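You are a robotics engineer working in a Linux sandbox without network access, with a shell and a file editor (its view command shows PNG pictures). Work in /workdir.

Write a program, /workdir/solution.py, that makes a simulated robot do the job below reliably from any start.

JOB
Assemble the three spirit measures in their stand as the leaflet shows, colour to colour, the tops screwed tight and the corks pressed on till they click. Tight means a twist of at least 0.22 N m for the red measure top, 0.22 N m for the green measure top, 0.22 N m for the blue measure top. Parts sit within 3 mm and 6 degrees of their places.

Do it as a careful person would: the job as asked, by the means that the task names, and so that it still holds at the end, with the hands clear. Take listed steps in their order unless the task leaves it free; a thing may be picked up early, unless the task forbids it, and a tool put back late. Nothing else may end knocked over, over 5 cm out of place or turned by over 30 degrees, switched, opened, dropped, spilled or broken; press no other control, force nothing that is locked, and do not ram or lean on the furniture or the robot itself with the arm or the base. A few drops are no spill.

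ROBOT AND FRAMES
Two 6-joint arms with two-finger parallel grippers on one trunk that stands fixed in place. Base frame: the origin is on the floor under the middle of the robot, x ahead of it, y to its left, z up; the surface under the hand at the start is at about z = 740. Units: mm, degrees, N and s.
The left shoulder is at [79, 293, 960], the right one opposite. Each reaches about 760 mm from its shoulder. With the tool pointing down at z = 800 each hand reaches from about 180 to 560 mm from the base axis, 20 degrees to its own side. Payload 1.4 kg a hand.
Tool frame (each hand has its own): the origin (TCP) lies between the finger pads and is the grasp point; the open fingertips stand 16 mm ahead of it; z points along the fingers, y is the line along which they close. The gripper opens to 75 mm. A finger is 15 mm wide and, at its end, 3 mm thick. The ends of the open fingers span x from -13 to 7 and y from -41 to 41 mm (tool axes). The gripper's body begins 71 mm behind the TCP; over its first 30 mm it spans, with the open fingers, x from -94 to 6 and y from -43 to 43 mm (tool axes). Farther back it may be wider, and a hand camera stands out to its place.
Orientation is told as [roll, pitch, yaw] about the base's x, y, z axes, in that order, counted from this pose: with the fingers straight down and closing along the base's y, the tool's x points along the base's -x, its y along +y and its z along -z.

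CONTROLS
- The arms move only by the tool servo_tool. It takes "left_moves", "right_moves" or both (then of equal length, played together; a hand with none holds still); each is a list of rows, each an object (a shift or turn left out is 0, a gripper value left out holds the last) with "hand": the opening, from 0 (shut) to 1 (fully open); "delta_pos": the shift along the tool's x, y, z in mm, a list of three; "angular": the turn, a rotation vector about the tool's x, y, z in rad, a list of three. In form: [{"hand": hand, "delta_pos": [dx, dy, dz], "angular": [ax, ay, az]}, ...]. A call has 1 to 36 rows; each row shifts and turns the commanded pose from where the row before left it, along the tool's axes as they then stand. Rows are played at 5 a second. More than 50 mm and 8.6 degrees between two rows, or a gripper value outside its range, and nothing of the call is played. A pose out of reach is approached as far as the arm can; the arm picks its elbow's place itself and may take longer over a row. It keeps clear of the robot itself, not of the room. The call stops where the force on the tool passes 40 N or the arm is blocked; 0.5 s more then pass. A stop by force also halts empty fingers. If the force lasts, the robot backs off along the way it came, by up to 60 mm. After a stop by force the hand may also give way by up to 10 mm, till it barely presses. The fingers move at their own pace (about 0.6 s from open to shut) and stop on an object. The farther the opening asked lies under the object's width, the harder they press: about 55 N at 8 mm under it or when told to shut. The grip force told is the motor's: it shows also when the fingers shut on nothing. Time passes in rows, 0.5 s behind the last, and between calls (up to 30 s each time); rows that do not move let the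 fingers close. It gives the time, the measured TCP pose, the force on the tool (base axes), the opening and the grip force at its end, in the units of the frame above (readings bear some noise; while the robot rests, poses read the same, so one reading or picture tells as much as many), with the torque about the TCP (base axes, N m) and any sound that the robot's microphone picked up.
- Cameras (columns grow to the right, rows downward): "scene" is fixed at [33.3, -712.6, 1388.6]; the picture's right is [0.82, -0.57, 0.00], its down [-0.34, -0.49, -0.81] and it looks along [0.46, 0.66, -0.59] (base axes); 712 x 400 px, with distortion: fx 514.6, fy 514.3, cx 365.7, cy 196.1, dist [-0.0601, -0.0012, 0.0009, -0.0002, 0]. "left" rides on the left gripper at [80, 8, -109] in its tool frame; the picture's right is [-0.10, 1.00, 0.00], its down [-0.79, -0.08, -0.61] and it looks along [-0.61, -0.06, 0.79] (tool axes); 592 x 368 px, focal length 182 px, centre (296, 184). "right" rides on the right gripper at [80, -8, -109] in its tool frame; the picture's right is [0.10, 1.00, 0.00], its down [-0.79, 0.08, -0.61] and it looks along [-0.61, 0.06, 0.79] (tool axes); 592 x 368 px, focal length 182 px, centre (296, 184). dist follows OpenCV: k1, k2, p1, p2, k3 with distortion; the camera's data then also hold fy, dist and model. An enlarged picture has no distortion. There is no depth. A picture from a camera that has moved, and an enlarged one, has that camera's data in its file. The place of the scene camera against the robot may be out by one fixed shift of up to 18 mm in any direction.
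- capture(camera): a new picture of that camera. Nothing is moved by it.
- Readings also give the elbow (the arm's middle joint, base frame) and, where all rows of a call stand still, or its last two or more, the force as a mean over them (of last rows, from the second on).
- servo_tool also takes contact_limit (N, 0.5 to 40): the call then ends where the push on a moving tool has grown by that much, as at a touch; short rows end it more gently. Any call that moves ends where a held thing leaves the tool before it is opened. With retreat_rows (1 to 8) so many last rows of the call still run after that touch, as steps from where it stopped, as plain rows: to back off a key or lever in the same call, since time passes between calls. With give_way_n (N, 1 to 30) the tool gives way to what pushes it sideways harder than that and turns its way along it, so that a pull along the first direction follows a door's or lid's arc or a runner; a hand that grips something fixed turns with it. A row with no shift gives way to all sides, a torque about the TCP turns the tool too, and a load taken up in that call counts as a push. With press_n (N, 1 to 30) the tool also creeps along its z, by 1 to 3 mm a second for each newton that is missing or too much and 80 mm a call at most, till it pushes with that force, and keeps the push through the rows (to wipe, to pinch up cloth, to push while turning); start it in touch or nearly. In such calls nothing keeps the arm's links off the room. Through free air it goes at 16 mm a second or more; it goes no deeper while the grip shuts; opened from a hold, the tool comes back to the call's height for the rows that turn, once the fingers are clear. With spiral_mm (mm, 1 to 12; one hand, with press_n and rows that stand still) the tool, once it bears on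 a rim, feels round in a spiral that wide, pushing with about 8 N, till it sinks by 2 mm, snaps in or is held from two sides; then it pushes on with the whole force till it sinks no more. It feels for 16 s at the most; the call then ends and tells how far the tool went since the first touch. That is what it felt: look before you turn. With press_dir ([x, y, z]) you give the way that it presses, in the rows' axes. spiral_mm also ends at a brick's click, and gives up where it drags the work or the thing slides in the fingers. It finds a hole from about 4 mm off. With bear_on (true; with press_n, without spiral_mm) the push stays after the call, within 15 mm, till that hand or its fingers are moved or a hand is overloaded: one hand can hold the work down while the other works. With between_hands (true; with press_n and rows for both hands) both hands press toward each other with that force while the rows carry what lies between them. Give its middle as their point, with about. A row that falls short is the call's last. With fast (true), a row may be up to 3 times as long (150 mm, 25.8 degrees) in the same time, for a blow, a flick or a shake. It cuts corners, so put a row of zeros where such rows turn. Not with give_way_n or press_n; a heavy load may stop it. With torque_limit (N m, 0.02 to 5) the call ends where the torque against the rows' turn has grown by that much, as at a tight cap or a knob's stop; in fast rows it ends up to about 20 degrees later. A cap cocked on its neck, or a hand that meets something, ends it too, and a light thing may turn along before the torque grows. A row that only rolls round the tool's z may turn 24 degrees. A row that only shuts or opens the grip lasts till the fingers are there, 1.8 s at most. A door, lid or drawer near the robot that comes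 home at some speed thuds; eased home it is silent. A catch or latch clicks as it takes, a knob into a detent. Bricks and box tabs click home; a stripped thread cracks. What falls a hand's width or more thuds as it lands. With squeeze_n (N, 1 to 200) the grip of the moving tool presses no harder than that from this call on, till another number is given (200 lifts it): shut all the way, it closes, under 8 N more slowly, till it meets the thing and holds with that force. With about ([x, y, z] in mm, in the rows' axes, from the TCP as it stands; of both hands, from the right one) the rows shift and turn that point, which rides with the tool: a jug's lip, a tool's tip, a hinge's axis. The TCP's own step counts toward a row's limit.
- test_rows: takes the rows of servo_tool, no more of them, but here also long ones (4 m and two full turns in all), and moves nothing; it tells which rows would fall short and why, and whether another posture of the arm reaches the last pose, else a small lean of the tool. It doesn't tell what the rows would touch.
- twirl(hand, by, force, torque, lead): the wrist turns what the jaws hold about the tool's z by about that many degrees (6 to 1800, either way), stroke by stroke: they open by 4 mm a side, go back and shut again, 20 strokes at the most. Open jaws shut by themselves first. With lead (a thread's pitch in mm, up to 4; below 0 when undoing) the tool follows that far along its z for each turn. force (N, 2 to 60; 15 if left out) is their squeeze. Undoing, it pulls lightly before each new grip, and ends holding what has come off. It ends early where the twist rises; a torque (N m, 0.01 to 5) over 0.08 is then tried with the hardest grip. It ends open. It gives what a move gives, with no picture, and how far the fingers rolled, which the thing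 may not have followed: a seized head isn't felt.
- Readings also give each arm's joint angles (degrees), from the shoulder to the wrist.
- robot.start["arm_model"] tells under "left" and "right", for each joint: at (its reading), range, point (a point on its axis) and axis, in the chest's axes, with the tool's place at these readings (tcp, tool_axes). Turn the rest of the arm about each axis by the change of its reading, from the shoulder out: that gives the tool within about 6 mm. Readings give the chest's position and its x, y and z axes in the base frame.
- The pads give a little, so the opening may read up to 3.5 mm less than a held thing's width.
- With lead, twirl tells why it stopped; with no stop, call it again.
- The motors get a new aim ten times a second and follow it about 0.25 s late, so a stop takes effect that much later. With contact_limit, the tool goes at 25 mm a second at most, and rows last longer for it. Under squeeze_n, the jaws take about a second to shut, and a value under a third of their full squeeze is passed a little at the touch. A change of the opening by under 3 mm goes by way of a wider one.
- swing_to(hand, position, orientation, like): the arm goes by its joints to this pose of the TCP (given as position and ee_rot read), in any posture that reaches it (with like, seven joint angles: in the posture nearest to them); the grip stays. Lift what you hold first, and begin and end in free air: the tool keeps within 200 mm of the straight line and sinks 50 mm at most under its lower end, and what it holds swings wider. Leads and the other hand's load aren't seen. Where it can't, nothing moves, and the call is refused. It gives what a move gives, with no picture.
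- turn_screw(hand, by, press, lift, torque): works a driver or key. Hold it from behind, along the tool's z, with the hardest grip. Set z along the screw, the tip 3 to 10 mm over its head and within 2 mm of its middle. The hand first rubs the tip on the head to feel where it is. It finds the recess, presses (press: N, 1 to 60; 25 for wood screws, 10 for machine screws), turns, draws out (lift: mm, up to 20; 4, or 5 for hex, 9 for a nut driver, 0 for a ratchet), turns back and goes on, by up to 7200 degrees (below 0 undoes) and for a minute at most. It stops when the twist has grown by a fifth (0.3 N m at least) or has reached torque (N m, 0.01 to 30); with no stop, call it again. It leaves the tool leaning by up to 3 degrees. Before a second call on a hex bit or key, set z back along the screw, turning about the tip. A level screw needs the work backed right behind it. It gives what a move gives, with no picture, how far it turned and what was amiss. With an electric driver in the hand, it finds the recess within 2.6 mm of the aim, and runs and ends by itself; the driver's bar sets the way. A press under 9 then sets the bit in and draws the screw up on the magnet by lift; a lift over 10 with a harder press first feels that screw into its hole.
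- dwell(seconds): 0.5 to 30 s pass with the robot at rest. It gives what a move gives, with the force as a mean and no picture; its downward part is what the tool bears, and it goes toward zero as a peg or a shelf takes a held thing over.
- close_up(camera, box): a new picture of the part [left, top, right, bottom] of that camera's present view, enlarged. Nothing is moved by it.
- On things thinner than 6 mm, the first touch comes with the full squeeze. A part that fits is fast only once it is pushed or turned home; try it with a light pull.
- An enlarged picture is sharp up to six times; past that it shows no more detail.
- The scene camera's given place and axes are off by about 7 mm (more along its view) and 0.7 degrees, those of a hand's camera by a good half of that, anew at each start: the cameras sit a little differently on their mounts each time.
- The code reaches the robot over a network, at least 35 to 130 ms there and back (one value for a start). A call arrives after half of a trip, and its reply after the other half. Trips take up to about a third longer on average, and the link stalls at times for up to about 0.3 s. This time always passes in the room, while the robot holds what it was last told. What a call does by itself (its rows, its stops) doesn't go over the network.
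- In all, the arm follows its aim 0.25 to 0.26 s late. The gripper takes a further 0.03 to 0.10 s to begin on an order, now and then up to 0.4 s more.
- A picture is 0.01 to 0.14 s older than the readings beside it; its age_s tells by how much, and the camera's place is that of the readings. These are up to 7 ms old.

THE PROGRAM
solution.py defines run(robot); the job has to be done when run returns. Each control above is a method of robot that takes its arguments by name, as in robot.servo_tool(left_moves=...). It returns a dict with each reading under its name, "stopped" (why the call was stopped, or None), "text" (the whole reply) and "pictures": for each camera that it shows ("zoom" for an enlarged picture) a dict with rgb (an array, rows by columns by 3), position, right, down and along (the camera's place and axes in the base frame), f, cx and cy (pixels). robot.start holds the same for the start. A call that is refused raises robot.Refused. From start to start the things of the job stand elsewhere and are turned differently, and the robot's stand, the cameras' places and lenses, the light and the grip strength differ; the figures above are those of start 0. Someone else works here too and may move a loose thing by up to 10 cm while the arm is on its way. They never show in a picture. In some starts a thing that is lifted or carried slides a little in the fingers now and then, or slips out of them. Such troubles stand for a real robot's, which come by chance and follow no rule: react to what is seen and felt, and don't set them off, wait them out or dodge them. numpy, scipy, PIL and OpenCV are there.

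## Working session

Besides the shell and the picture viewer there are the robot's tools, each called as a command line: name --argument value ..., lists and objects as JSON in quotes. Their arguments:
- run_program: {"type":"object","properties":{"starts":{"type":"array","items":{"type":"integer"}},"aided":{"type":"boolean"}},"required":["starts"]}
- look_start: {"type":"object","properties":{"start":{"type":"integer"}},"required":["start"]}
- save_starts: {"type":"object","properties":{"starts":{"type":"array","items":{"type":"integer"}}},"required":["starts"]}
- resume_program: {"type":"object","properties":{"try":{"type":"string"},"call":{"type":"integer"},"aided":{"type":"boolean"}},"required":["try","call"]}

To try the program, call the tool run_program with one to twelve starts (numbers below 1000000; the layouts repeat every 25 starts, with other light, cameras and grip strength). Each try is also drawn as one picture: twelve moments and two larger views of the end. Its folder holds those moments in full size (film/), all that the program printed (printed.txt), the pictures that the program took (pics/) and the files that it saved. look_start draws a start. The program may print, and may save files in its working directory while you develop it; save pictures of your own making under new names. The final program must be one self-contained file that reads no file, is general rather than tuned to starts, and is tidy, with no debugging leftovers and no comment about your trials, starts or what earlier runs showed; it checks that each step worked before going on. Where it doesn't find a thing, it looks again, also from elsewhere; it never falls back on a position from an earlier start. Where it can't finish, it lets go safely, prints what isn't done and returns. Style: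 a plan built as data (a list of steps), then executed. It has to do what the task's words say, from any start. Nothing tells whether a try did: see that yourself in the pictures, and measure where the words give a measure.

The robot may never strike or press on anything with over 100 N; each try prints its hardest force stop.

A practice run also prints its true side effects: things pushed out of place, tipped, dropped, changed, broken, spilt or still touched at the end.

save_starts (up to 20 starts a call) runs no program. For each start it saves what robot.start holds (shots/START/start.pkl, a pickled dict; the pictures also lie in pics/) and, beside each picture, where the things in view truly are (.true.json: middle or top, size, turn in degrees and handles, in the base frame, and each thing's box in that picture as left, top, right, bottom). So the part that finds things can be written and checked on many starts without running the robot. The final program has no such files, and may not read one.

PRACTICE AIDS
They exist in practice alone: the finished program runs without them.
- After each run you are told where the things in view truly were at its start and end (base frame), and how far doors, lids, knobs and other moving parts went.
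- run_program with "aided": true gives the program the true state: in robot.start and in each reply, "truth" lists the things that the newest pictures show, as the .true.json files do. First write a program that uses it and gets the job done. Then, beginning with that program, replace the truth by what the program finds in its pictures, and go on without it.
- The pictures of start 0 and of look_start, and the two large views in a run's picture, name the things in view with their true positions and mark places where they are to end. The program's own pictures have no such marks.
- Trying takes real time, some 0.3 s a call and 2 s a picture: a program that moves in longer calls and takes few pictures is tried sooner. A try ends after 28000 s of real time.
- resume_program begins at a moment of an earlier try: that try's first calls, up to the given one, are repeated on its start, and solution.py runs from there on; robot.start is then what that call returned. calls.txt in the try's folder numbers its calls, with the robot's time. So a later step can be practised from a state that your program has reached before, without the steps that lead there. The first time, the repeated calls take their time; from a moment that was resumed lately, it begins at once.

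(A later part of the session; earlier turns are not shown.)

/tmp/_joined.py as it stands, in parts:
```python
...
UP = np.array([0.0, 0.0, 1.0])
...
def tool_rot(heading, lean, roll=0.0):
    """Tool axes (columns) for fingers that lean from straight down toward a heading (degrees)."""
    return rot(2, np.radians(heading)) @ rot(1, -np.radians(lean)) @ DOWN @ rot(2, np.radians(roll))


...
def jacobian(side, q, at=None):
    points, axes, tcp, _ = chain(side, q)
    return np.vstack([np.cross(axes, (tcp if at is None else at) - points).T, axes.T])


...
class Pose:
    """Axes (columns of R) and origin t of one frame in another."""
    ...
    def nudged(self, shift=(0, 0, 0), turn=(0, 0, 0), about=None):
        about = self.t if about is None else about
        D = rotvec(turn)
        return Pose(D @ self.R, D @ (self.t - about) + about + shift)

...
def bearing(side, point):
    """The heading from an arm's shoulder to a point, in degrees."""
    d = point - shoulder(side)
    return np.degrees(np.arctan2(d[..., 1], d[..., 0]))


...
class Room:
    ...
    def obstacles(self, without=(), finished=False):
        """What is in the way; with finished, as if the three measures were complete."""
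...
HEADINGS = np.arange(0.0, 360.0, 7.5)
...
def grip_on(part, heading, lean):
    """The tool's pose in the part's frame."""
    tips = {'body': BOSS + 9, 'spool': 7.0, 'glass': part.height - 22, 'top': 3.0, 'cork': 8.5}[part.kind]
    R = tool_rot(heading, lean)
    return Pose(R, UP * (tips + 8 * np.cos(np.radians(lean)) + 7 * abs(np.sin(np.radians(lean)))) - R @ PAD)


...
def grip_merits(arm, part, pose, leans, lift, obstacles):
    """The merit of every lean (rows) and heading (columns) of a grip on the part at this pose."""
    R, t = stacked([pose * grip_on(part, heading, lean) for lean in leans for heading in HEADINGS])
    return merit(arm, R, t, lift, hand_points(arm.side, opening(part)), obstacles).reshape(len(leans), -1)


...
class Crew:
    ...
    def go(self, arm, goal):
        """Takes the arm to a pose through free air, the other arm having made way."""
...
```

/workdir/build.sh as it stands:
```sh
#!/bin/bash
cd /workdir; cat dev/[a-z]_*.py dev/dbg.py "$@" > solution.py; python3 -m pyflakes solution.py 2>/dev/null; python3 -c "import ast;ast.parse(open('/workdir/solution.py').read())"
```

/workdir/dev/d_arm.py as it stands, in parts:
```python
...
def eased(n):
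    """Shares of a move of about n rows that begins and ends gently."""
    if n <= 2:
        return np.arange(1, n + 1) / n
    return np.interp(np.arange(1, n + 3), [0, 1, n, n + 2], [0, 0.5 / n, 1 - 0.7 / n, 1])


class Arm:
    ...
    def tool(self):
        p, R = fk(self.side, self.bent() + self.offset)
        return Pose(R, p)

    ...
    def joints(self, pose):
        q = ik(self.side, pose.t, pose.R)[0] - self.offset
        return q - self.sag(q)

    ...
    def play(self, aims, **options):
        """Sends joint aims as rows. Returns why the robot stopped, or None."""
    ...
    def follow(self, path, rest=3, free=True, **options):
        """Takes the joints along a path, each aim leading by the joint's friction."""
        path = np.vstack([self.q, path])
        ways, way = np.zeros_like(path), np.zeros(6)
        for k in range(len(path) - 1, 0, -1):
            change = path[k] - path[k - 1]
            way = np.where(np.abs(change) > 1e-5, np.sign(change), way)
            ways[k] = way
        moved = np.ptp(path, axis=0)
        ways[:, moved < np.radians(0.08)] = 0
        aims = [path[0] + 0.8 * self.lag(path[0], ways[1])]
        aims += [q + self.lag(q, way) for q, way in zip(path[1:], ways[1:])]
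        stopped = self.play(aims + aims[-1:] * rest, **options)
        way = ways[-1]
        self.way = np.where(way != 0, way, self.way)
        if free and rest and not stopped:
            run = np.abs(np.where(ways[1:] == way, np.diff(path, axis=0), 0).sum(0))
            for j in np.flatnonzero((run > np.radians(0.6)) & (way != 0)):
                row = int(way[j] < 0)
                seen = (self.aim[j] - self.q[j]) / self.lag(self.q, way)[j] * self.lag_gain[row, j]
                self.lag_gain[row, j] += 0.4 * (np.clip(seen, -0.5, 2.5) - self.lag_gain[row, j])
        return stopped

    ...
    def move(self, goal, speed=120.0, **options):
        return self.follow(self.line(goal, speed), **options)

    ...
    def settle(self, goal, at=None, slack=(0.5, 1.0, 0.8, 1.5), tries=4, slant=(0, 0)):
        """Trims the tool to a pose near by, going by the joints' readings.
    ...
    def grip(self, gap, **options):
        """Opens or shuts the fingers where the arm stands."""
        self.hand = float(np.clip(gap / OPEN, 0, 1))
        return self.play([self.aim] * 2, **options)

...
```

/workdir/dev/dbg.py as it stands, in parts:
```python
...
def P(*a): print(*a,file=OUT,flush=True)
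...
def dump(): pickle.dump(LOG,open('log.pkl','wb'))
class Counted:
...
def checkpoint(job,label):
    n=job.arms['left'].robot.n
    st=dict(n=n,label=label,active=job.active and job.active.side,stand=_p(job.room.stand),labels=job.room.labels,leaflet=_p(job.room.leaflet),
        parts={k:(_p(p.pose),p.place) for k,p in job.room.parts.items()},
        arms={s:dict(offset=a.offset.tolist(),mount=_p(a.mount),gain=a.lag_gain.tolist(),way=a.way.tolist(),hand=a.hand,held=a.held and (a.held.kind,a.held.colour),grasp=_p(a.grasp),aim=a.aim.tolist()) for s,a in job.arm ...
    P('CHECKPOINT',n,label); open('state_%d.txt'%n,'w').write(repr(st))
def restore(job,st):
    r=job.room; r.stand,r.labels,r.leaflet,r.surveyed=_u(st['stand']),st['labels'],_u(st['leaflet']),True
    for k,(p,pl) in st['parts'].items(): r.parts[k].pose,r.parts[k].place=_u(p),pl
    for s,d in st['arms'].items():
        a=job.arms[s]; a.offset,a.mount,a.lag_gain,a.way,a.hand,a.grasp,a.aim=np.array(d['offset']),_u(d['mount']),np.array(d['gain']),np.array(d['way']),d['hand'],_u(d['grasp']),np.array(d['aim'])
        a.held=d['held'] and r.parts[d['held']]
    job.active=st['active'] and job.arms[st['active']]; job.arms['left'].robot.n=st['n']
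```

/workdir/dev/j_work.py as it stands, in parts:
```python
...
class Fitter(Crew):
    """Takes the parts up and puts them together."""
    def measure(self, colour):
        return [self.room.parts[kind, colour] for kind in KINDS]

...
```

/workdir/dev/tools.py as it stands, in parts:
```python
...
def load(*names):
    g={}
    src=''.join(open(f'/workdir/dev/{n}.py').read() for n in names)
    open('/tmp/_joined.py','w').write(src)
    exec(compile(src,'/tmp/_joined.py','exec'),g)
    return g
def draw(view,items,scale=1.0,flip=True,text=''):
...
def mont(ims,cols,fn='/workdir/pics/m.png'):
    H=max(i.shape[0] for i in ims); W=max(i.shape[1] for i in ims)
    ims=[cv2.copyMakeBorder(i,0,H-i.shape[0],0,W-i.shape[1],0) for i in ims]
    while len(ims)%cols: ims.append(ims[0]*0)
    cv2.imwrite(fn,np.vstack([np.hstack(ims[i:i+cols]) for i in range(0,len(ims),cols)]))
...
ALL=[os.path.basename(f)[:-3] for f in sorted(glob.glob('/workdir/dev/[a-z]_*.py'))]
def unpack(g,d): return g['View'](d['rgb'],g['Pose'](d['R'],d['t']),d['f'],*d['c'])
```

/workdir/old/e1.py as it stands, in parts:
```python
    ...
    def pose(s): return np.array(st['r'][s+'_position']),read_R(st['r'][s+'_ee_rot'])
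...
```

```bash
cd /workdir; cat runs/010_start2/out.txt | cut -c1-170; ls runs/010_start2; tail -3 runs/010_start2/calls.txt; head -3 runs/010_start2/calls.txt
```

```text
PICK blue top right score 13.3 [ 415.  -152.5  740.9] lean 22 649.2
   see blue top sup 0.80 225 [-2.68  0.12 -2.08] [-0.15  0.55 -0.  ] sd [0.12 0.08 0.14]
  off [  0.32   1.32 -42.88]
   see blue top sup 0.69 263 [-0.53  0.41 -0.35] [-0.04  0.06  0.01] sd [0.11 0.07 0.08]
  off [ 0.52  2.08 -8.09]
   see blue top sup 0.67 272 [-0.   -0.92 -0.17] [ 0.03  0.13 -0.04] sd [0.11 0.07 0.08]
  off [1.31 1.92 1.21]
      trim [1.31 1.92 1.21] [1.31 1.92] [ 0.05 -0.28  0.12]
      trim [-0.46  0.45 -0.09] [-0.46  0.45] [-0.04  0.24  0.  ]
  gripped 41.8 33.2 [ 5.28  0.   20.21]
   see blue top sup 0.78 248 [0.45 0.27 1.27] [ 0.09 -0.08 -0.  ] sd [0.11 0.07 0.08]
FIT blue top 666.5
   see blue top sup 0.79 248 [ 0.14 -0.   -0.1 ] [-0.15 -0.03  0.  ] sd [0.11 0.07 0.07]
   see blue body sup 0.50 193 [ 1.19 -0.38 -1.08] [-0.37  0.47  0.24] sd [0.35 0.21 0.76]
  align [4.32 4.79] gap 16.8 [-0.    0.44  0.15]
      trim [-2.22  1.13 -3.48] [-1.7   1.36] [-0.17  0.41  0.09]
      trim [3.06 1.84 4.6 ] [2.37 1.53] [-0.05 -1.39 -0.09]
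      trim [1.12 1.66 3.49] [0.6  1.43] [-0.19 -1.08  0.58]
      trim [-0.39 -0.18  2.59] [-0.77 -0.35] [-0.77 -0.78  1.67]
      trim [2.08 1.28 3.01] [1.63 1.08] [-0.48 -1.33  1.61]
      trim [1.78 1.85 2.76] [1.37 1.67] [-0.69 -1.39  2.01]
   see blue top sup 0.81 248 [ 0.    0.02 -0.04] [-0.02  0.06  0.  ] sd [0.1  0.07 0.07]
   see blue body sup 0.48 180 [ 1.91 -1.   -1.91] [-0.11  0.31 -0.16] sd [0.42 0.23 0.77]
  align [ 1.78 -0.98] gap 2.0 [-0.62 -1.46  0.34]
      trim [ 2.05 -0.86  1.52] [ 1.78 -0.98] [-0.62 -1.46  0.34]
      trim [-0.19  0.51  2.36] [-0.6   0.33] [-0.01 -0.91 -1.44]
      trim [-0.54 -0.1  -0.19] [-0.5  -0.09] [-0.29 -0.76 -0.83]
      trim [0.86 0.18 2.01] [0.5  0.02] [-0.31 -1.07 -0.46]
      trim [0.47 0.08 0.67] [0.36 0.03] [-0.28 -0.92 -0.71]
      trim [0.49 0.2  1.54] [0.22 0.08] [-0.12 -0.9  -1.11]
   see blue top sup 0.81 248 [-0.01 -0.    0.  ] [-0.   -0.01  0.  ] sd [0.11 0.07 0.07]
   see blue body sup 0.47 176 [ 0.99 -1.95  0.4 ] [-0.17 -0.11  1.63] sd [0.46 0.33 0.92]
  align [-1.78 -1.03] gap 0.7 [-0.24 -1.27 -1.02]
      trim [-1.29 -0.82  2.84] [-1.78 -1.03] [-0.24 -1.27 -1.02]
      trim [-1.36 -0.75  0.51] [-1.45 -0.79] [-0.12 -1.07 -1.43]
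      trim [0.91 0.64 1.52] [0.64 0.52] [ 0.27 -1.5  -1.89]
      trim [1.72 1.37 4.13] [1.   1.05] [ 0.06 -1.37 -1.58]
      trim [1.28 0.17 3.37] [ 0.69 -0.09] [-0.3  -1.26 -0.78]
      trim [1.29 0.76 4.52] [0.5  0.41] [-0.25 -0.96 -1.28]
   see blue top sup 0.81 248 [0.02 0.   0.01] [ 0.03 -0.1  -0.  ] sd [0.11 0.07 0.07]
   see blue body sup 0.46 172 [ 0.99 -2.41 -0.14] [-0.17 -0.14  1.43] sd [0.52 0.34 0.93]
  align [0.76 0.09] gap 3.9 [-0.39 -0.81 -1.12]
      trim [ 0.69  0.06 -0.37] [0.76 0.09] [-0.39 -0.81 -1.12]
      trim [2.38 0.95 3.2 ] [1.84 0.71] [-0.19 -1.07 -1.27]
      trim [0.99 1.06 2.86] [0.5  0.84] [-0.17 -0.73 -1.61]
      trim [ 0.85 -0.07 -0.51] [ 0.94 -0.03] [-0.52 -0.72 -0.94]
      trim [-1.12 -0.4  -0.82] [-0.98 -0.34] [-0.44 -0.31 -1.46]
      trim [ 1.34  0.18 -0.23] [1.38 0.19] [-0.23 -0.82 -1.5 ]
   see blue top sup 0.80 248 [-0.  0.  0.] [ 0.   -0.01 -0.  ] sd [0.11 0.07 0.07]
   see blue body sup 0.45 159 [ 0.75 -2.42 -0.96] [-0.1  -0.17  0.2 ] sd [0.55 0.36 0.99]
  align [1.36 1.01] gap 4.3 [ 0.02 -0.88 -1.83]
      trim [ 1.23  0.95 -0.76] [1.36 1.01] [ 0.02 -0.88 -1.83]
      trim [ 1.22  0.71 -0.85] [1.37 0.78] [-0.11 -0.91 -1.49]
      trim [ 1.04  0.65 -0.82] [1.18 0.71] [-0.15 -0.88 -1.38]
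      trim [ 0.47  0.23 -1.42] [0.72 0.34] [-0.31 -0.79 -1.1 ]
      trim [0.99 0.04 2.21] [ 0.61 -0.13] [-0.25 -0.86 -1.24]
      trim [0.64 1.01 1.08] [0.45 0.93] [-0.09 -0.71 -1.69]
   see blue top sup 0.81 248 [-0.   -0.01  0.  ] [-0.01 -0.    0.  ] sd [0.11 0.07 0.07]
   see blue body sup 0.47 170 [ 1.77 -1.68 -1.67] [-0.28  0.16 -0.35] sd [0.5  0.34 0.95]
  align [0.81 0.19] gap 2.7 [-0.66 -0.11 -0.94]
   see blue top sup 0.81 248 [-0.02 -0.01  0.01] [-0.  0.  0.] sd [0.11 0.07 0.07]
   see blue body sup 0.47 157 [ 1.26 -0.13 -2.28] [0.21 0.01 0.09] sd [0.49 0.26 0.83]
  DIP sunk 2.9 [-0.28  0.07 -2.3 ] [-2.7, -1.4, 1.7]
CHECKPOINT 534 top on blue
   see blue top sup 0.81 248 [-0.   -0.01  0.  ] [-0.02  0.02  0.  ] sd [0.11 0.07 0.07]
   see blue body sup 0.45 158 [ 1.38  0.25 -1.91] [ 0.13 -0.08  0.2 ] sd [0.5  0.27 0.85]
deeper [-0.27 -0.06  4.72] [0.3, -0.5, 3.8]
   see blue top sup 0.80 270 [0.17 0.41 0.84] [-0.39 -0.06  0.01] sd [0.1  0.07 0.07]
   see blue body sup 0.47 177 [ 1.7  -0.01 -1.01] [-0.16 -0.24 -0.18] sd [0.45 0.26 0.88]
released [-0.16 -0.22  4.66] [-0.23  0.55  0.55]
CHECKPOINT 541 released blue
PICK green top right score 12.5 [ 550.6 -278.   738. ] lean 34 727.7
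   see green top sup 0.80 259 [ 0.5  -1.96 -1.31] [-0.47  0.77  0.  ] sd [0.13 0.04 0.09]
  off [  0.98  -2.12 -46.62]
   see green top sup 0.71 327 [-0.59  3.42 -0.2 ] [ 0.14  0.08 -0.13] sd [0.11 0.03 0.05]
  off [  0.     2.34 -11.21]
   see green top sup 0.70 338 [-0.07  1.18  0.18] [-0.04  0.02  0.02] sd [0.12 0.03 0.04]
  off [0.5  2.34 0.54]
      trim [0.5  2.34 0.54] [0.5  2.34] [-0.17 -0.27 -0.04]
      trim [-2.46  0.07 -1.62] [-2.46  0.07] [ 0.02  0.55 -0.22]
  gripped 41.8 32.8 [ 9.68 -0.46 19.28]
   see green top sup 0.78 308 [0.38 0.07 0.82] [ 0.19 -0.02 -0.01] sd [0.11 0.04 0.04]
FIT green top 745.9
   see green top sup 0.69 312 [ 0.01 -0.06  0.  ] [-0.   -0.01  0.  ] sd [0.05 0.12 0.04]
   see green body sup 0.48 202 [-1.24  2.45  1.92] [-0.03  0.3  -1.77] sd [0.2  0.47 0.58]
  align [0.13 6.51] gap 11.9 [0.2  0.17 1.4 ]
      trim [-4.99 -0.09 -2.44] [-4.58  0.13] [-0.17  0.82  0.42]
      trim [-0.61  0.75 -2.95] [-0.12  1.02] [-0.4  -0.22 -0.32]
      trim [-0.16  0.58  0.39] [-0.22  0.54] [-0.46 -0.21 -1.23]
      trim [-0.44  0.15 -1.16] [-0.24  0.25] [-0.6   0.03 -1.64]
      trim [ 0.09 -0.11 -1.36] [0.32 0.02] [-0.63 -0.14 -1.37]
      trim [-0.69  0.36 -1.47] [-0.45  0.5 ] [-0.6   0.05 -1.61]
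   see green top sup 0.73 312 [-0.01 -0.01  0.01] [-0. -0.  0.] sd [0.05 0.12 0.04]
   see green body sup 0.43 185 [-0.75 -0.8   2.09] [0.05 0.16 0.14] sd [0.19 0.67 0.6 ]
  align [ 0.24 -3.31] gap 2.0 [-0.52 -0.41 -1.61]
      trim [ 0.51 -3.16  1.5 ] [ 0.24 -3.31] [-0.52 -0.41 -1.61]
      trim [-1.17 -0.34 -2.31] [-0.76 -0.11] [ 0.19  0.13 -1.23]
      trim [1.34 1.39 3.39] [0.73 1.06] [ 0.67 -1.    0.09]
      trim [0.03 0.55 1.6 ] [-0.26  0.39] [ 0.56  0.01 -2.01]
      trim [0.61 0.29 2.61] [0.14 0.04] [ 0.46  0.01 -2.46]
      trim [0.22 0.21 1.13] [0.01 0.1 ] [ 0.51  0.17 -2.44]
   see green top sup 0.76 312 [-0.01 -0.03  0.01] [-0.01 -0.    0.  ] sd [0.05 0.11 0.04]
   see green body sup 0.43 165 [ 0.15  2.07 -0.01] [0.11 0.33 0.25] sd [0.19 0.4  0.56]
  align [1.59 3.09] gap 4.5 [ 0.58  0.34 -2.44]
      trim [ 1.41  2.99 -0.97] [1.59 3.09] [ 0.58  0.34 -2.44]
      trim [-0.03 -0.7  -0.65] [ 0.09 -0.63] [-0.48 -0.25 -0.16]
      trim [-0.5   0.33 -1.36] [-0.26  0.46] [-0.11 -0.38  0.88]
      trim [-0.88  0.44 -1.31] [-0.64  0.57] [-0.08 -0.25  0.77]
      trim [-0.09  0.28 -1.3 ] [0.14 0.41] [-0.22 -0.58  1.12]
      trim [-0.53  0.18 -1.37] [-0.29  0.32] [-0.13 -0.17  0.35]
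   see green top sup 0.73 312 [ 0.02  0.02 -0.01] [ 0.01 -0.   -0.  ] sd [0.05 0.11 0.04]
   see green body sup 0.46 203 [-1.05  0.76  2.18] [-0.01  0.31 -1.86] sd [0.21 0.49 0.61]
  align [-1.71 -1.18] gap 2.7 [-0.26 -0.32  0.66]
      trim [-1.57 -1.1   0.75] [-1.71 -1.18] [-0.26 -0.32  0.66]
      trim [1.66 1.34 1.75] [1.35 1.17] [ 0.28 -1.    0.38]
      trim [0.13 0.74 2.92] [-0.39  0.46] [ 0.52  0.49 -2.72]
      trim [-0.09  0.1   0.76] [-0.22  0.03] [ 0.28  0.51 -2.71]
      trim [0.75 0.23 2.52] [ 0.3  -0.02] [ 0.32  0.22 -2.4 ]
      trim [-0.13 -0.03  0.57] [-0.23 -0.08] [ 0.31  0.55 -2.7 ]
   see green top sup 0.72 312 [-0.02 -0.02  0.01] [-0.01 -0.01  0.  ] sd [0.05 0.12 0.04]
   see green body sup 0.42 169 [-0.88  0.44  0.96] [-0.16  0.09  0.05] sd [0.19 0.77 0.85]
  align [ 0.44 -0.04] gap 2.9 [ 0.16  0.04 -2.41]
   see green top sup 0.77 313 [ 0.04  0.13 -0.01] [ 0.66 -0.36 -0.  ] sd [0.05 0.11 0.04]
   see green body sup 0.42 161 [-0.65 -0.95  1.98] [-0.06 -0.3   0.82] sd [0.19 0.72 0.7 ]
  DIP sunk 4.9 [ 1.37 -0.6  -5.9 ] [-0.9, -1.2, 1.7]
CHECKPOINT 592 top on green
   see green top sup 0.78 307 [ 0.    0.01 -0.01] [ 0.   -0.01 -0.  ] sd [0.05 0.11 0.04]
   see green body sup 0.44 160 [-0.57 -1.07  1.72] [-0.01 -0.35  0.75] sd [0.19 0.73 0.7 ]
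deeper [ 1.43 -0.7   1.34] [-2.9, -1.3, 1.2]
   see green top sup 0.74 328 [0.85 0.02 1.09] [ 0.12  0.16 -0.  ] sd [0.05 0.11 0.04]
   see green body sup 0.43 146 [0.12 0.13 1.34] [-0.12 -0.11  0.79] sd [0.23 0.88 0.97]
released [ 0.07 -0.46  2.81] [ 0.28  0.1  77.23]
CHECKPOINT 599 released green
calls.txt
film
film.png
log.pkl
out.txt
pics
printed.txt
solution.py
state_534.txt
state_541.txt
state_592.txt
state_599.txt
598 795.0 s close_up
599 795.2 s close_up
600 798.0 s servo_tool
1 1.6 s swing_to
2 2.8 s servo_tool
3 4.3 s swing_to
```

```bash
cd /workdir; python3 - <<'E'
s=open('dev/d_arm.py').read()
s=s.replace("""        self.way = np.where(way != 0, way, self.way)
        return self.play([aim + loose] + [aim] * rest)
""","""        was = self.q.copy(), self.aim.copy(), self.way.copy() #D
        self.way = np.where(way != 0, way, self.way)
        self.play([aim + loose] + [aim] * rest)
        LOG.append(('step', self.side, *was, change, aim, loose, self.q.copy(), self.lag_gain.copy())) #D
""")
open('dev/d_arm.py','w').write(s)
E
cat > rb.sh <<'E'
#!/bin/bash
# rb.sh run call main.py : build with a saved state
cd /workdir; echo "STATE=$(cat runs/$1/state_$2.txt)" > /tmp/state.py; ./build.sh /tmp/state.py $3
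E
chmod +x rb.sh
cat > e9.py <<'E'

def truth(job,arm,name):
    r=job.arms['left'].robot.capture(camera='scene')
    for t in r.get('truth',[]):
        if name in str(t.get('name','')): P('    TRUTH',{k:v for k,v in t.items() if k in('name','middle','turn','turned','top')} if 'name' in t else t)
    if not hasattr(truth,'once'): truth.once=1; P(str(r.get('truth'))[:600])
def rd(arm):
    r=arm.reply; s=arm.side
    return 'lag %s F %s T %s gap %.1f gf %.1f %s'%(np.degrees(arm.aim-arm.q),r[s+'_contact_force'],r[s+'_wrist_torque'],arm.gap,r[s+'_grasp_force'],[l for l in r['text'].split('\n') if 'ound' in l or 'click' in l or 'crack' in l])
def run(robot):
    job=Fitter(Counted(robot)); restore(job,STATE); room=job.room; arm=job.arms['right']
    try:
        arm.move(arm.tool().nudged(UP*40),60)
        for colour in ('blue',):
            part=room.parts['top',colour]; part.pose=Pose(t=part.pose.t)
            ob=room.obstacles(job.measure(colour)); leans=np.arange(10,52,4)
            m=grip_merits(arm,part,part.pose,leans,0,ob)
            for l,row in zip(leans,m): P(l,''.join('%d'%min(9,v/1.6) if v>0 else '.' for v in np.roll(row,24)))
            best=None
            for l,row in zip(leans,m):
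                row=np.roll(row,24); h=np.flatnonzero(row>4)
                if len(h) and (best is None or len(h)>best[0]) and np.all(np.diff(h)==1): best=len(h),l,HEADINGS[h[0]]-180,HEADINGS[h[-1]]-180
            _,lean,h1,h0=best; P('stroke',best)
            at=lambda h:part.pose*grip_on(part,h,lean)
            arm.hand=(43+16)/75
            job.go(arm,at(h0).nudged(UP*40))
            def sweep(a,b,step=7.5,**o):
                return arm.follow([arm.joints(at(a+(b-a)*s)) for s in eased(int(abs(b-a)/step)+1)],**o)
            def see():
                f=job.see(arm,part,part.pose,(4,4,3,1,1,3),7); part.pose=Pose(t=f.pose.t)
            see(); arm.move(at(h0),60); see(); arm.settle(at(h0),slack=(0.8,0.8,1.0,3),tries=3)
            truth(job,arm,colour+' measure top')
            for k in range(16):
                P('STROKE',k,arm.reply['clock'],'off',at(h0).t-arm.tool().t)
                arm.grip(0,squeeze_n=6); arm.play([arm.aim]*3); P('  shut',rd(arm))
                sweep(h0,h1,free=False); P('  end ',rd(arm),'off',at(h1).t-arm.tool().t)
                arm.grip(59); arm.play([arm.aim]); P('  open',rd(arm))
                sweep(h1,h0); see(); truth(job,arm,colour+' measure top')
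                if np.linalg.norm(at(h0).t-arm.tool().t)>1.5: arm.settle(at(h0),slack=(0.8,0.8,1.0,3),tries=2)
                checkpoint(job,'stroke')
    finally: dump()
E
./rb.sh 010_start2 599 e9.py
```

```text
(no output)
```

resume_program --try "010_start2" --call 599 --aided true

```text
start 2: the program ran to its end; ended at 1166 s after 169 calls; force stops 0; side effects: none; picture: runs/011_start2/film.png
truly, at the start (base frame, mm): red measure body middle [649.0, 62.0, 781.0], turned 50.0 degrees; valve spool middle [661.0, 373.0, 750.0], turned -76.0 degrees; short sight glass middle [620.0, 190.0, 758.0], turned -163.0 degrees; green measure body middle [467.0, 220.0, 788.0], turned 68.0 degrees; valve spool middle [395.0, 138.0, 750.0], turned 53.0 degrees; medium sight glass middle [349.0, -15.0, 764.0], turned 5.0 degrees; blue measure body middle [307.0, 181.0, 797.0], turned 106.0 degrees; valve spool middle [441.0, 302.0, 750.0], turned 65.0 degrees; tall sight glass middle [387.0, 389.0, 774.0], turned -98.0 degrees; red measure top middle [700.0, -357.0, 757.0], turned 121.0 degrees; red collared cork middle [424.0, 52.0, 754.0], turned -50.0 degrees; green measure top middle [567.0, -274.0, 757.0], turned 168.0 degrees; green collared cork middle [425.0, -290.0, 754.0], turned 58.0 degrees; blue measure top middle [429.0, -151.0, 757.0], turned 140.0 degrees; blue collared cork middle [625.0, -128.0, 754.0], turned 66.0 degrees
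truly, at the end (base frame, mm): red measure body middle [551.0, 104.0, 789.0], turned 90.0 degrees; valve spool middle [477.0, -104.0, 765.0], turned 105.0 degrees; short sight glass middle [551.0, 105.0, 806.0], turned 167.0 degrees; green measure body middle [549.0, 10.0, 796.0], turned 90.0 degrees; valve spool middle [551.0, 104.0, 803.0], turned 60.0 degrees; medium sight glass middle [549.0, 10.0, 812.0], turned 22.0 degrees; blue measure body middle [486.0, -102.0, 767.0], turned 106.0 degrees; valve spool middle [549.0, 10.0, 803.0], turned 19.0 degrees; tall sight glass middle [469.0, -106.0, 764.0], turned -53.0 degrees; red measure top middle [700.0, -357.0, 757.0], turned 121.0 degrees; red collared cork middle [424.0, 52.0, 754.0], turned -50.0 degrees; green measure top middle [549.0, 10.0, 858.0], turned -115.0 degrees; green collared cork middle [425.0, -290.0, 754.0], turned 58.0 degrees; blue measure top middle [419.0, -120.0, 761.0], turned 109.0 degrees; blue collared cork middle [625.0, -128.0, 754.0], turned 66.0 degrees; leaflet middle [810.0, -4.0, 873.0], turned -94.0 degrees
```

```bash
cd /workdir; cat runs/011_start2/out.txt | grep -v 'trim\|CHECK' | cut -c1-230 | head -90
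```

```text
10 ................................................
14 .........................000000.................
18 ...................01234566666654310............
22 ..................0246899999999997531...........
26 ..................25899999999999999630..........
30 .................047999999999999999951..........
34 .................058999999999999999872..........
38 .................178899999999999999883..........
42 .................288899999999999999884..........
46 .................288899999999999998885..........
50 .................378899999999999998886..........
stroke (21, np.int64(46), np.float64(-52.5), np.float64(97.5))
   see blue top sup 0.88 284 [2.23 3.28 0.65] [ 0.67  0.07 -0.  ] sd [0.05 0.13 0.06]
   see blue top sup 0.77 350 [-1.74 -0.48 -1.31] [ 0.57  0.19 -0.  ] sd [0.04 0.12 0.03]
    TRUTH {'name': 'blue measure top'}
[{'name': 'red measure body', 'centre': [551.0, 104.0, 789.0], 'size': [56.0, 42.0, 83.0], 'yaw': 90.0, 'tilt': 0, 'foot_top_z': [748.0, 831.0]}, {'name': 'valve spool', 'centre': [550.0, -83.0, 803.0], 'size': [21.0, 21.0, 21.0],
STROKE 0 809.5 off [ 1.85 -0.46 -1.69]
  shut lag [ 0.4  -0.12 -0.15  0.31  0.78  0.14] F [-1.7, -0.2, 0.1] T [0.04, -0.01, 0.0] gap 41.4 gf 9.6 []
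  end  lag [ 0.32  1.14 -0.99  1.37  0.21  0.72] F [-3.5, -3.1, -0.3] T [-0.03, -0.03, 0.04] gap 41.2 gf 7.8 [] off [-1.94  0.57 -1.71]
  open lag [ 0.3   1.08 -0.81  1.23  0.24  0.71] F [-0.3, -1.2, 0.6] T [0.01, -0.04, 0.03] gap 59.2 gf 0.1 []
   see blue top sup 0.32 367 [ 1.56 -7.26  1.25] [ 0.18 -1.99  0.03] sd [0.06 0.25 0.05]
    TRUTH {'name': 'blue measure top'}
STROKE 1 829.7 off [ 1.82 -0.4   1.49]
  shut lag [-0.16  0.2  -1.58  0.94 -0.98 -0.88] F [-3.0, 0.0, -0.6] T [0.0, 0.0, -0.01] gap 41.2 gf 5.9 []
  end  lag [ 0.36  1.64 -1.02  1.42  0.67  0.6 ] F [-4.3, -5.2, 0.1] T [0.0, -0.07, 0.02] gap 41.2 gf 5.9 [] off [-2.58 -0.76 -4.18]
  open lag [ 0.35  1.57 -0.96  0.77  0.71  0.49] F [-3.8, -3.7, -0.5] T [0.05, 0.0, 0.03] gap 59.2 gf 0.0 []
   see blue top sup 0.45 360 [ 0.92 -3.16 -0.63] [-1.85 -0.24 -0.01] sd [0.08 0.17 0.03]
    TRUTH {'name': 'blue measure top'}
STROKE 2 849.9 off [ 0.86  0.04 -3.01]
  shut lag [-0.14  0.04 -1.72  0.95  0.02 -0.45] F [-0.4, 0.2, -0.4] T [0.03, 0.03, 0.0] gap 41.2 gf 6.1 []
  end  lag [ 0.35  2.13 -2.21  2.19  0.86  0.9 ] F [-4.3, -3.8, -0.4] T [0.04, -0.01, 0.02] gap 41.2 gf 5.7 [] off [-1.75 -0.9  -2.35]
  open lag [ 0.29  2.05 -2.07  1.51  0.84  0.5 ] F [-3.5, -3.0, -0.5] T [0.06, 0.01, 0.04] gap 59.2 gf 0.0 []
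   see blue top sup 0.35 365 [ 0.41 -7.47  2.09] [-2.47  0.01  0.02] sd [0.1  0.27 0.02]
    TRUTH {'name': 'blue measure top'}
STROKE 3 870.0 off [-3.08 -0.35 -6.84]
  shut lag [ 0.36  0.23 -0.76  0.52  0.09 -0.63] F [2.2, -0.8, 0.2] T [0.03, 0.03, 0.01] gap 0.0 gf 26.1 []
  end  lag [ 0.59  1.68 -1.48  1.03  1.31  0.93] F [-5.4, -5.0, -0.8] T [0.06, 0.01, 0.0] gap 0.0 gf 26.1 [] off [0.01 1.4  0.67]
  open lag [ 0.56  1.11 -0.09  0.18  1.09  0.64] F [0.2, -0.8, 1.1] T [0.02, 0.04, 0.03] gap 58.6 gf 0.0 []
   see blue top sup 0.30 340 [ 3.21  4.36 -3.13] [-2.24  0.04 -0.02] sd [0.14 0.6  0.04]
    TRUTH {'name': 'blue measure top'}
STROKE 4 892.9 off [-0.2   1.88 -3.12]
  shut lag [ 0.06  0.13 -0.05  0.13 -0.85  0.45] F [1.9, 0.2, 0.8] T [-0.04, -0.02, 0.01] gap 0.0 gf 42.9 []
  end  lag [ 0.55  1.13 -0.46  0.48  1.15  0.66] F [-3.7, -3.7, -0.4] T [0.05, 0.02, 0.0] gap 0.0 gf 43.3 [] off [-1.07  0.84 -0.02]
  open lag [ 0.58  1.04 -0.26  0.4   1.22  0.65] F [-0.6, -0.9, -0.4] T [0.08, 0.02, 0.02] gap 58.8 gf 0.2 []
   see blue top sup 0.25 360 [ 4.98 -2.08 -1.77] [-2.21  0.29 -0.01] sd [0.14 0.41 0.03]
    TRUTH {'name': 'blue measure top'}
STROKE 5 915.5 off [ 0.34 -0.01  1.76]
  shut lag [ 0.01 -0.5  -0.19  0.13 -0.81  0.07] F [1.2, 0.7, 0.6] T [-0.05, 0.0, 0.0] gap 0.0 gf 12.0 []
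  end  lag [ 0.59  1.66 -1.15  0.85  1.18  0.62] F [-4.6, -4.5, -0.3] T [0.04, 0.01, 0.07] gap 0.0 gf 12.5 [] off [-0.84  1.32 -1.72]
  open lag [ 0.61  1.44 -0.67  0.62  1.21  0.63] F [1.1, 1.2, 1.3] T [0.01, 0.08, 0.06] gap 59.6 gf 0.1 []
   see blue top sup 0.29 360 [ 0.18 -2.92 -0.88] [-2.23 -0.03  0.  ] sd [0.11 0.35 0.03]
    TRUTH {'name': 'blue measure top'}
STROKE 6 938.4 off [-0.18 -0.07  3.46]
  shut lag [-0.04  0.33 -0.59  0.62 -0.93 -0.09] F [-2.2, 0.2, -0.9] T [-0.03, -0.01, 0.0] gap 0.0 gf 21.7 []
  end  lag [ 0.54  1.46 -0.85  0.63  1.12  0.63] F [-5.0, -4.1, -1.7] T [0.06, 0.0, 0.03] gap 0.0 gf 21.9 [] off [-0.75  1.   -1.3 ]
  open lag [ 0.51  1.28 -0.66  0.53  1.11  0.73] F [-3.5, -2.9, -0.4] T [0.01, 0.05, 0.06] gap 59.2 gf 0.0 []
   see blue top sup 0.29 353 [ 0.67 -3.55  0.65] [-2.24  0.17 -0.  ] sd [0.11 0.36 0.03]
    TRUTH {'name': 'blue measure top'}
STROKE 7 961.1 off [ -1.99  -0.74 -12.84]
  shut lag [-0.    0.59  0.05  0.19 -0.92 -0.55] F [-2.7, -0.9, -0.4] T [-0.03, -0.04, -0.04] gap 0.0 gf 26.2 []
  end  lag [ 0.54  1.74 -1.87  1.49  1.08  0.88] F [-4.2, -5.6, -0.5] T [0.02, 0.01, 0.05] gap 0.0 gf 26.8 [] off [-0.2   1.48  1.45]
  open lag [ 0.49  0.96 -0.95  0.67  0.99  0.59] F [-4.6, -2.9, -0.4] T [0.03, 0.02, 0.02] gap 59.0 gf 0.0 []
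   see blue top sup 0.31 356 [-3.05 -5.79  1.09] [-2.36  0.31 -0.03] sd [0.1  0.32 0.02]
    TRUTH {'name': 'blue measure top'}
STROKE 8 984.0 off [-0.76 -0.39 -8.15]
  shut lag [-0.01  0.84 -1.34  1.16 -1.08 -0.98] F [-2.2, -0.4, 0.2] T [-0.09, -0.01, 0.0] gap 0.0 gf 0.1 []
  end  lag [ 0.63  1.64 -1.33  0.89  1.21  0.84] F [-5.1, -4.2, -0.7] T [0.06, 0.03, 0.05] gap 0.0 gf 0.1 [] off [0.05 2.12 0.92]
  open lag [0.58 0.97 0.26 0.05 1.17 0.65] F [1.0, 1.5, 0.9] T [0.01, 0.03, 0.05] gap 59.4 gf 0.0 []
   see blue top sup 0.28 356 [-1.87 -1.59 -1.32] [-2.21  0.15 -0.01] sd [0.1  0.49 0.03]
    TRUTH {'name': 'blue measure top'}
STROKE 9 1007.3 off [-2.79  0.21 -8.53]
  shut lag [-0.3   0.19  0.31 -0.23 -1.21 -0.54] F [-1.3, 1.1, 0.0] T [-0.08, 0.02, -0.03] gap 0.0 gf 1.4 []
  end  lag [ 0.47  2.08 -2.17  1.8   1.01  0.99] F [-4.4, -3.7, -1.3] T [0.03, 0.03, 0.04] gap 0.0 gf 1.0 [] off [-0.15  0.99  0.47]
  open lag [ 0.47  2.03 -1.89  1.33  1.04  0.49] F [-4.3, -3.7, 0.4] T [0.06, 0.03, 0.06] gap 59.2 gf 0.2 []
   see blue top sup 0.27 348 [-0.52 -2.54 -0.87] [-2.19  0.08 -0.01] sd [0.14 0.43 0.03]
    TRUTH {'name': 'blue measure top'}
STROKE 10 1030.0 off [ 1.02 -0.47  2.11]
  shut lag [-0.03 -0.02 -0.89  0.6  -1.05 -0.66] F [-0.1, 0.1, 0.1] T [-0.09, 0.02, -0.04] gap 0.0 gf 0.1 []
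  end  lag [ 0.58  1.56 -1.22  0.89  1.05  0.87] F [-4.3, -4.5, -0.9] T [0.06, -0.01, 0.05] gap 0.0 gf 0.0 [] off [-0.12  2.    0.86]
  open lag [ 0.57  1.53 -0.97  0.59  1.08  0.67] F [-3.9, -3.0, -1.0] T [0.03, 0.03, 0.03] gap 58.6 gf 0.0 []
   see blue top sup 0.29 361 [ 6.55 -3.56 -1.3 ] [-2.02  0.18  0.01] sd [0.09 0.42 0.03]
    TRUTH {'name': 'blue measure top'}
STROKE 11 1052.7 off [ 1.02 -0.06  1.61]
  shut lag [ 0.01 -0.22  0.05 -0.   -1.04  0.05] F [-1.3, -0.4, 0.0] T [-0.07, -0.01, -0.03] gap 0.0 gf 43.2 []
  end  lag [ 0.55  1.72 -1.6   1.65  0.93  1.03] F [-2.6, -2.0, -0.1] T [0.06, 0.02, 0.0] gap 0.0 gf 43.3 [] off [-1.4   1.37  0.85]
  open lag [ 0.56  1.21 -0.39  0.47  0.98  0.62] F [0.5, 1.3, -0.2] T [0.01, 0.03, -0.01] gap 59.2 gf 0.1 []
   see blue top sup 0.32 367 [-1.9 -6.3 -1.4] [-2.19  0.38  0.01] sd [0.13 0.35 0.02]
    TRUTH {'name': 'blue measure top'}
STROKE 12 1075.2 off [-1.26 -0.18 -3.81]
  shut lag [-0.02  0.19 -1.05  0.7  -0.91 -0.34] F [-1.0, 0.5, -0.4] T [-0.04, 0.02, 0.0] gap 0.0 gf 14.9 []
```

```bash
cd /workdir; cat > sv.py <<'E'
import sys; sys.path.insert(0,'dev')
from tools import *
g=load(*ALL); Pose=g['Pose']
L=pickle.load(open(f'runs/{sys.argv[1]}/log.pkl','rb'))
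S=[e for e in L if e[0]=='see']
if len(sys.argv)==2:
    print(' '.join(f'{i}:{e[2][0]}{e[1]}/{e[3][0]}' for i,e in enumerate(S))); sys.exit()
cols,sc=int(sys.argv[2]),float(sys.argv[3]); ims=[]
for i in eval('np.r_['+sys.argv[4]+']'):
    e=S[i]; v=unpack(g,e[4]); sh=g['part_shape'](e[1],None if e[1]=='spool' else e[2])
    v.screens=[(g['hand_shape'](e[9])[1],Pose(e[10],e[11]))]
    ims.append(draw(v,[(sh,Pose(e[5],e[6]))],sc,text=f'{i} {e[1]} {e[2]} {e[3]}'))
mont(ims,cols)
E
python3 sv.py 011_start2 3 0.75 0:6
```

```text
(no output)
```

View /workdir/pics/m.png

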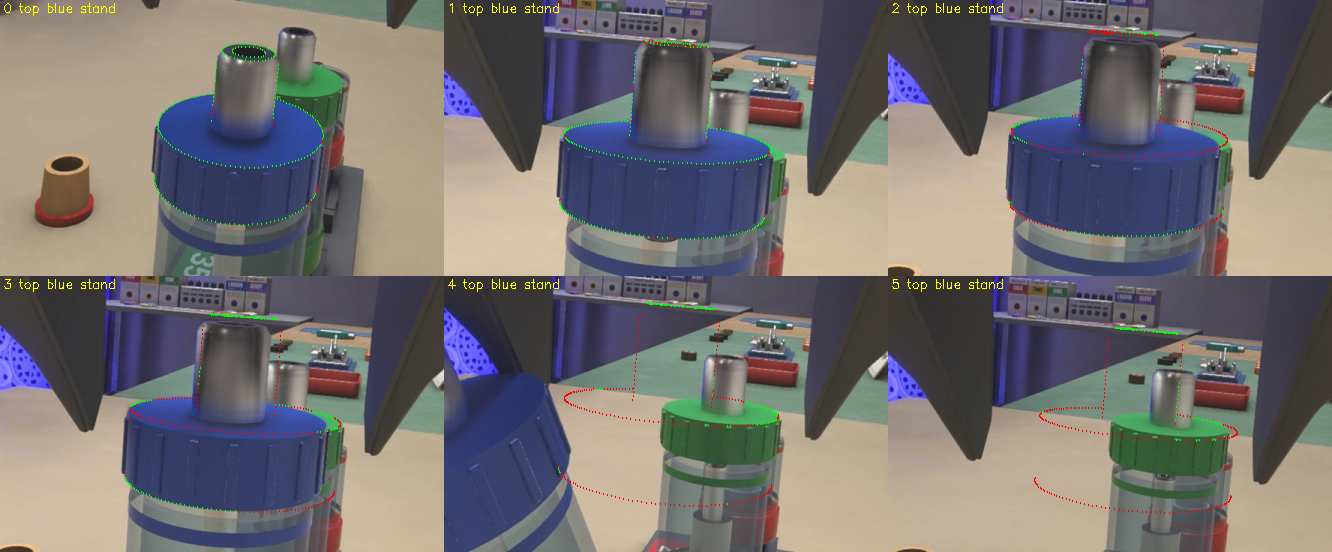

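```bash
cd /workdir; cat > e10.py <<'E'

def run(robot):
    job=Fitter(Counted(robot)); restore(job,STATE); room=job.room; arm=job.arms['right']
    K0=np.array([80,80,80,10,10,10.])
    try:
        arm.move(arm.tool().nudged(UP*40),60)
        for spot,lean in (([520,-420,760.],30),([330,-450,760.],8)):
            goal=Pose(tool_rot(bearing('right',np.array(spot)),lean),spot)
            arm.hand=70/75
            job.go(arm,goal.nudged(UP*25))
            arm.move(goal.nudged(-UP*8),20,free=False)
            q0=arm.q.copy(); tip=arm.tool()([0,0,16]); J=jacobian('right',q0+arm.offset,tip); J[:3]/=1000
            P('tip',tip)
            seq=[(0,0,-f,0) for f in (0,3,6,10,15,20,25)]+[(0,0,-25,t) for t in (-.1,-.2,-.3,-.4,-.5,-.6,-.3,0,.2,.4,.6,0)]+[(0,y,-25,0) for y in (4,8,12,0,-4,-8,-12,0)]+[(x,0,-25,0) for x in (5,10,0,-5,-10,0)]+[(0,0,-f,0) for f in (20,15,10,5,0)]
            for fx,fy,fz,t in seq:
                W=np.array([fx,fy,fz,0,0,t]); aim=q0+J.T@W/K0
                st=arm.play([aim]*5); r=arm.reply
                Wm=np.r_[r['right_contact_force'],r['right_wrist_torque']]; Jm=jacobian('right',arm.q); Jm[:3]/=1000
                P(W[[0,1,2,5]],'lag',np.degrees(arm.aim-arm.q),'W',Wm,'tau',-Jm.T@Wm,'moved',arm.tool()([0,0,16])-tip,st)
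                LOG.append(('k',W,arm.aim.copy(),arm.q.copy(),Wm))
            arm.move(arm.tool().nudged(UP*40),60)
    finally: dump()
E
./rb.sh 010_start2 599 e10.py
```

```text
(no output)
```

resume_program --try "010_start2" --call 599

```text
start 2: the program ran to its end; ended at 966 s after 83 calls; force stops 0; side effects: none; picture: runs/012_start2/film.png
truly, at the start (base frame, mm): red measure body middle [649.0, 62.0, 781.0], turned 50.0 degrees; valve spool middle [661.0, 373.0, 750.0], turned -76.0 degrees; short sight glass middle [620.0, 190.0, 758.0], turned -163.0 degrees; green measure body middle [467.0, 220.0, 788.0], turned 68.0 degrees; valve spool middle [395.0, 138.0, 750.0], turned 53.0 degrees; medium sight glass middle [349.0, -15.0, 764.0], turned 5.0 degrees; blue measure body middle [307.0, 181.0, 797.0], turned 106.0 degrees; valve spool middle [441.0, 302.0, 750.0], turned 65.0 degrees; tall sight glass middle [387.0, 389.0, 774.0], turned -98.0 degrees; red measure top middle [700.0, -357.0, 757.0], turned 121.0 degrees; red collared cork middle [424.0, 52.0, 754.0], turned -50.0 degrees; green measure top middle [567.0, -274.0, 757.0], turned 168.0 degrees; green collared cork middle [425.0, -290.0, 754.0], turned 58.0 degrees; blue measure top middle [429.0, -151.0, 757.0], turned 140.0 degrees; blue collared cork middle [625.0, -128.0, 754.0], turned 66.0 degrees
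truly, at the end (base frame, mm): red measure body middle [551.0, 104.0, 789.0], turned 90.0 degrees; valve spool middle [550.0, -83.0, 803.0], turned 100.0 degrees; short sight glass middle [551.0, 105.0, 806.0], turned 167.0 degrees; green measure body middle [549.0, 10.0, 796.0], turned 90.0 degrees; medium sight glass middle [549.0, 10.0, 812.0], turned 22.0 degrees; blue measure body middle [550.0, -84.0, 805.0], turned 90.0 degrees; valve spool middle [549.0, 10.0, 803.0], turned 19.0 degrees; tall sight glass middle [550.0, -84.0, 822.0], turned -150.0 degrees; red measure top middle [700.0, -357.0, 757.0], turned 121.0 degrees; red collared cork middle [424.0, 52.0, 754.0], turned -50.0 degrees; green measure top middle [549.0, 10.0, 858.0], turned -115.0 degrees; green collared cork middle [425.0, -290.0, 754.0], turned 58.0 degrees; blue measure top middle [550.0, -84.0, 877.0], turned 141.0 degrees; blue collared cork middle [625.0, -128.0, 754.0], turned 66.0 degrees; pink pane middle [424.0, -778.0, 750.0], turned -54.0 degrees; teal pane middle [519.0, -780.0, 750.0], turned -120.0 degrees
```

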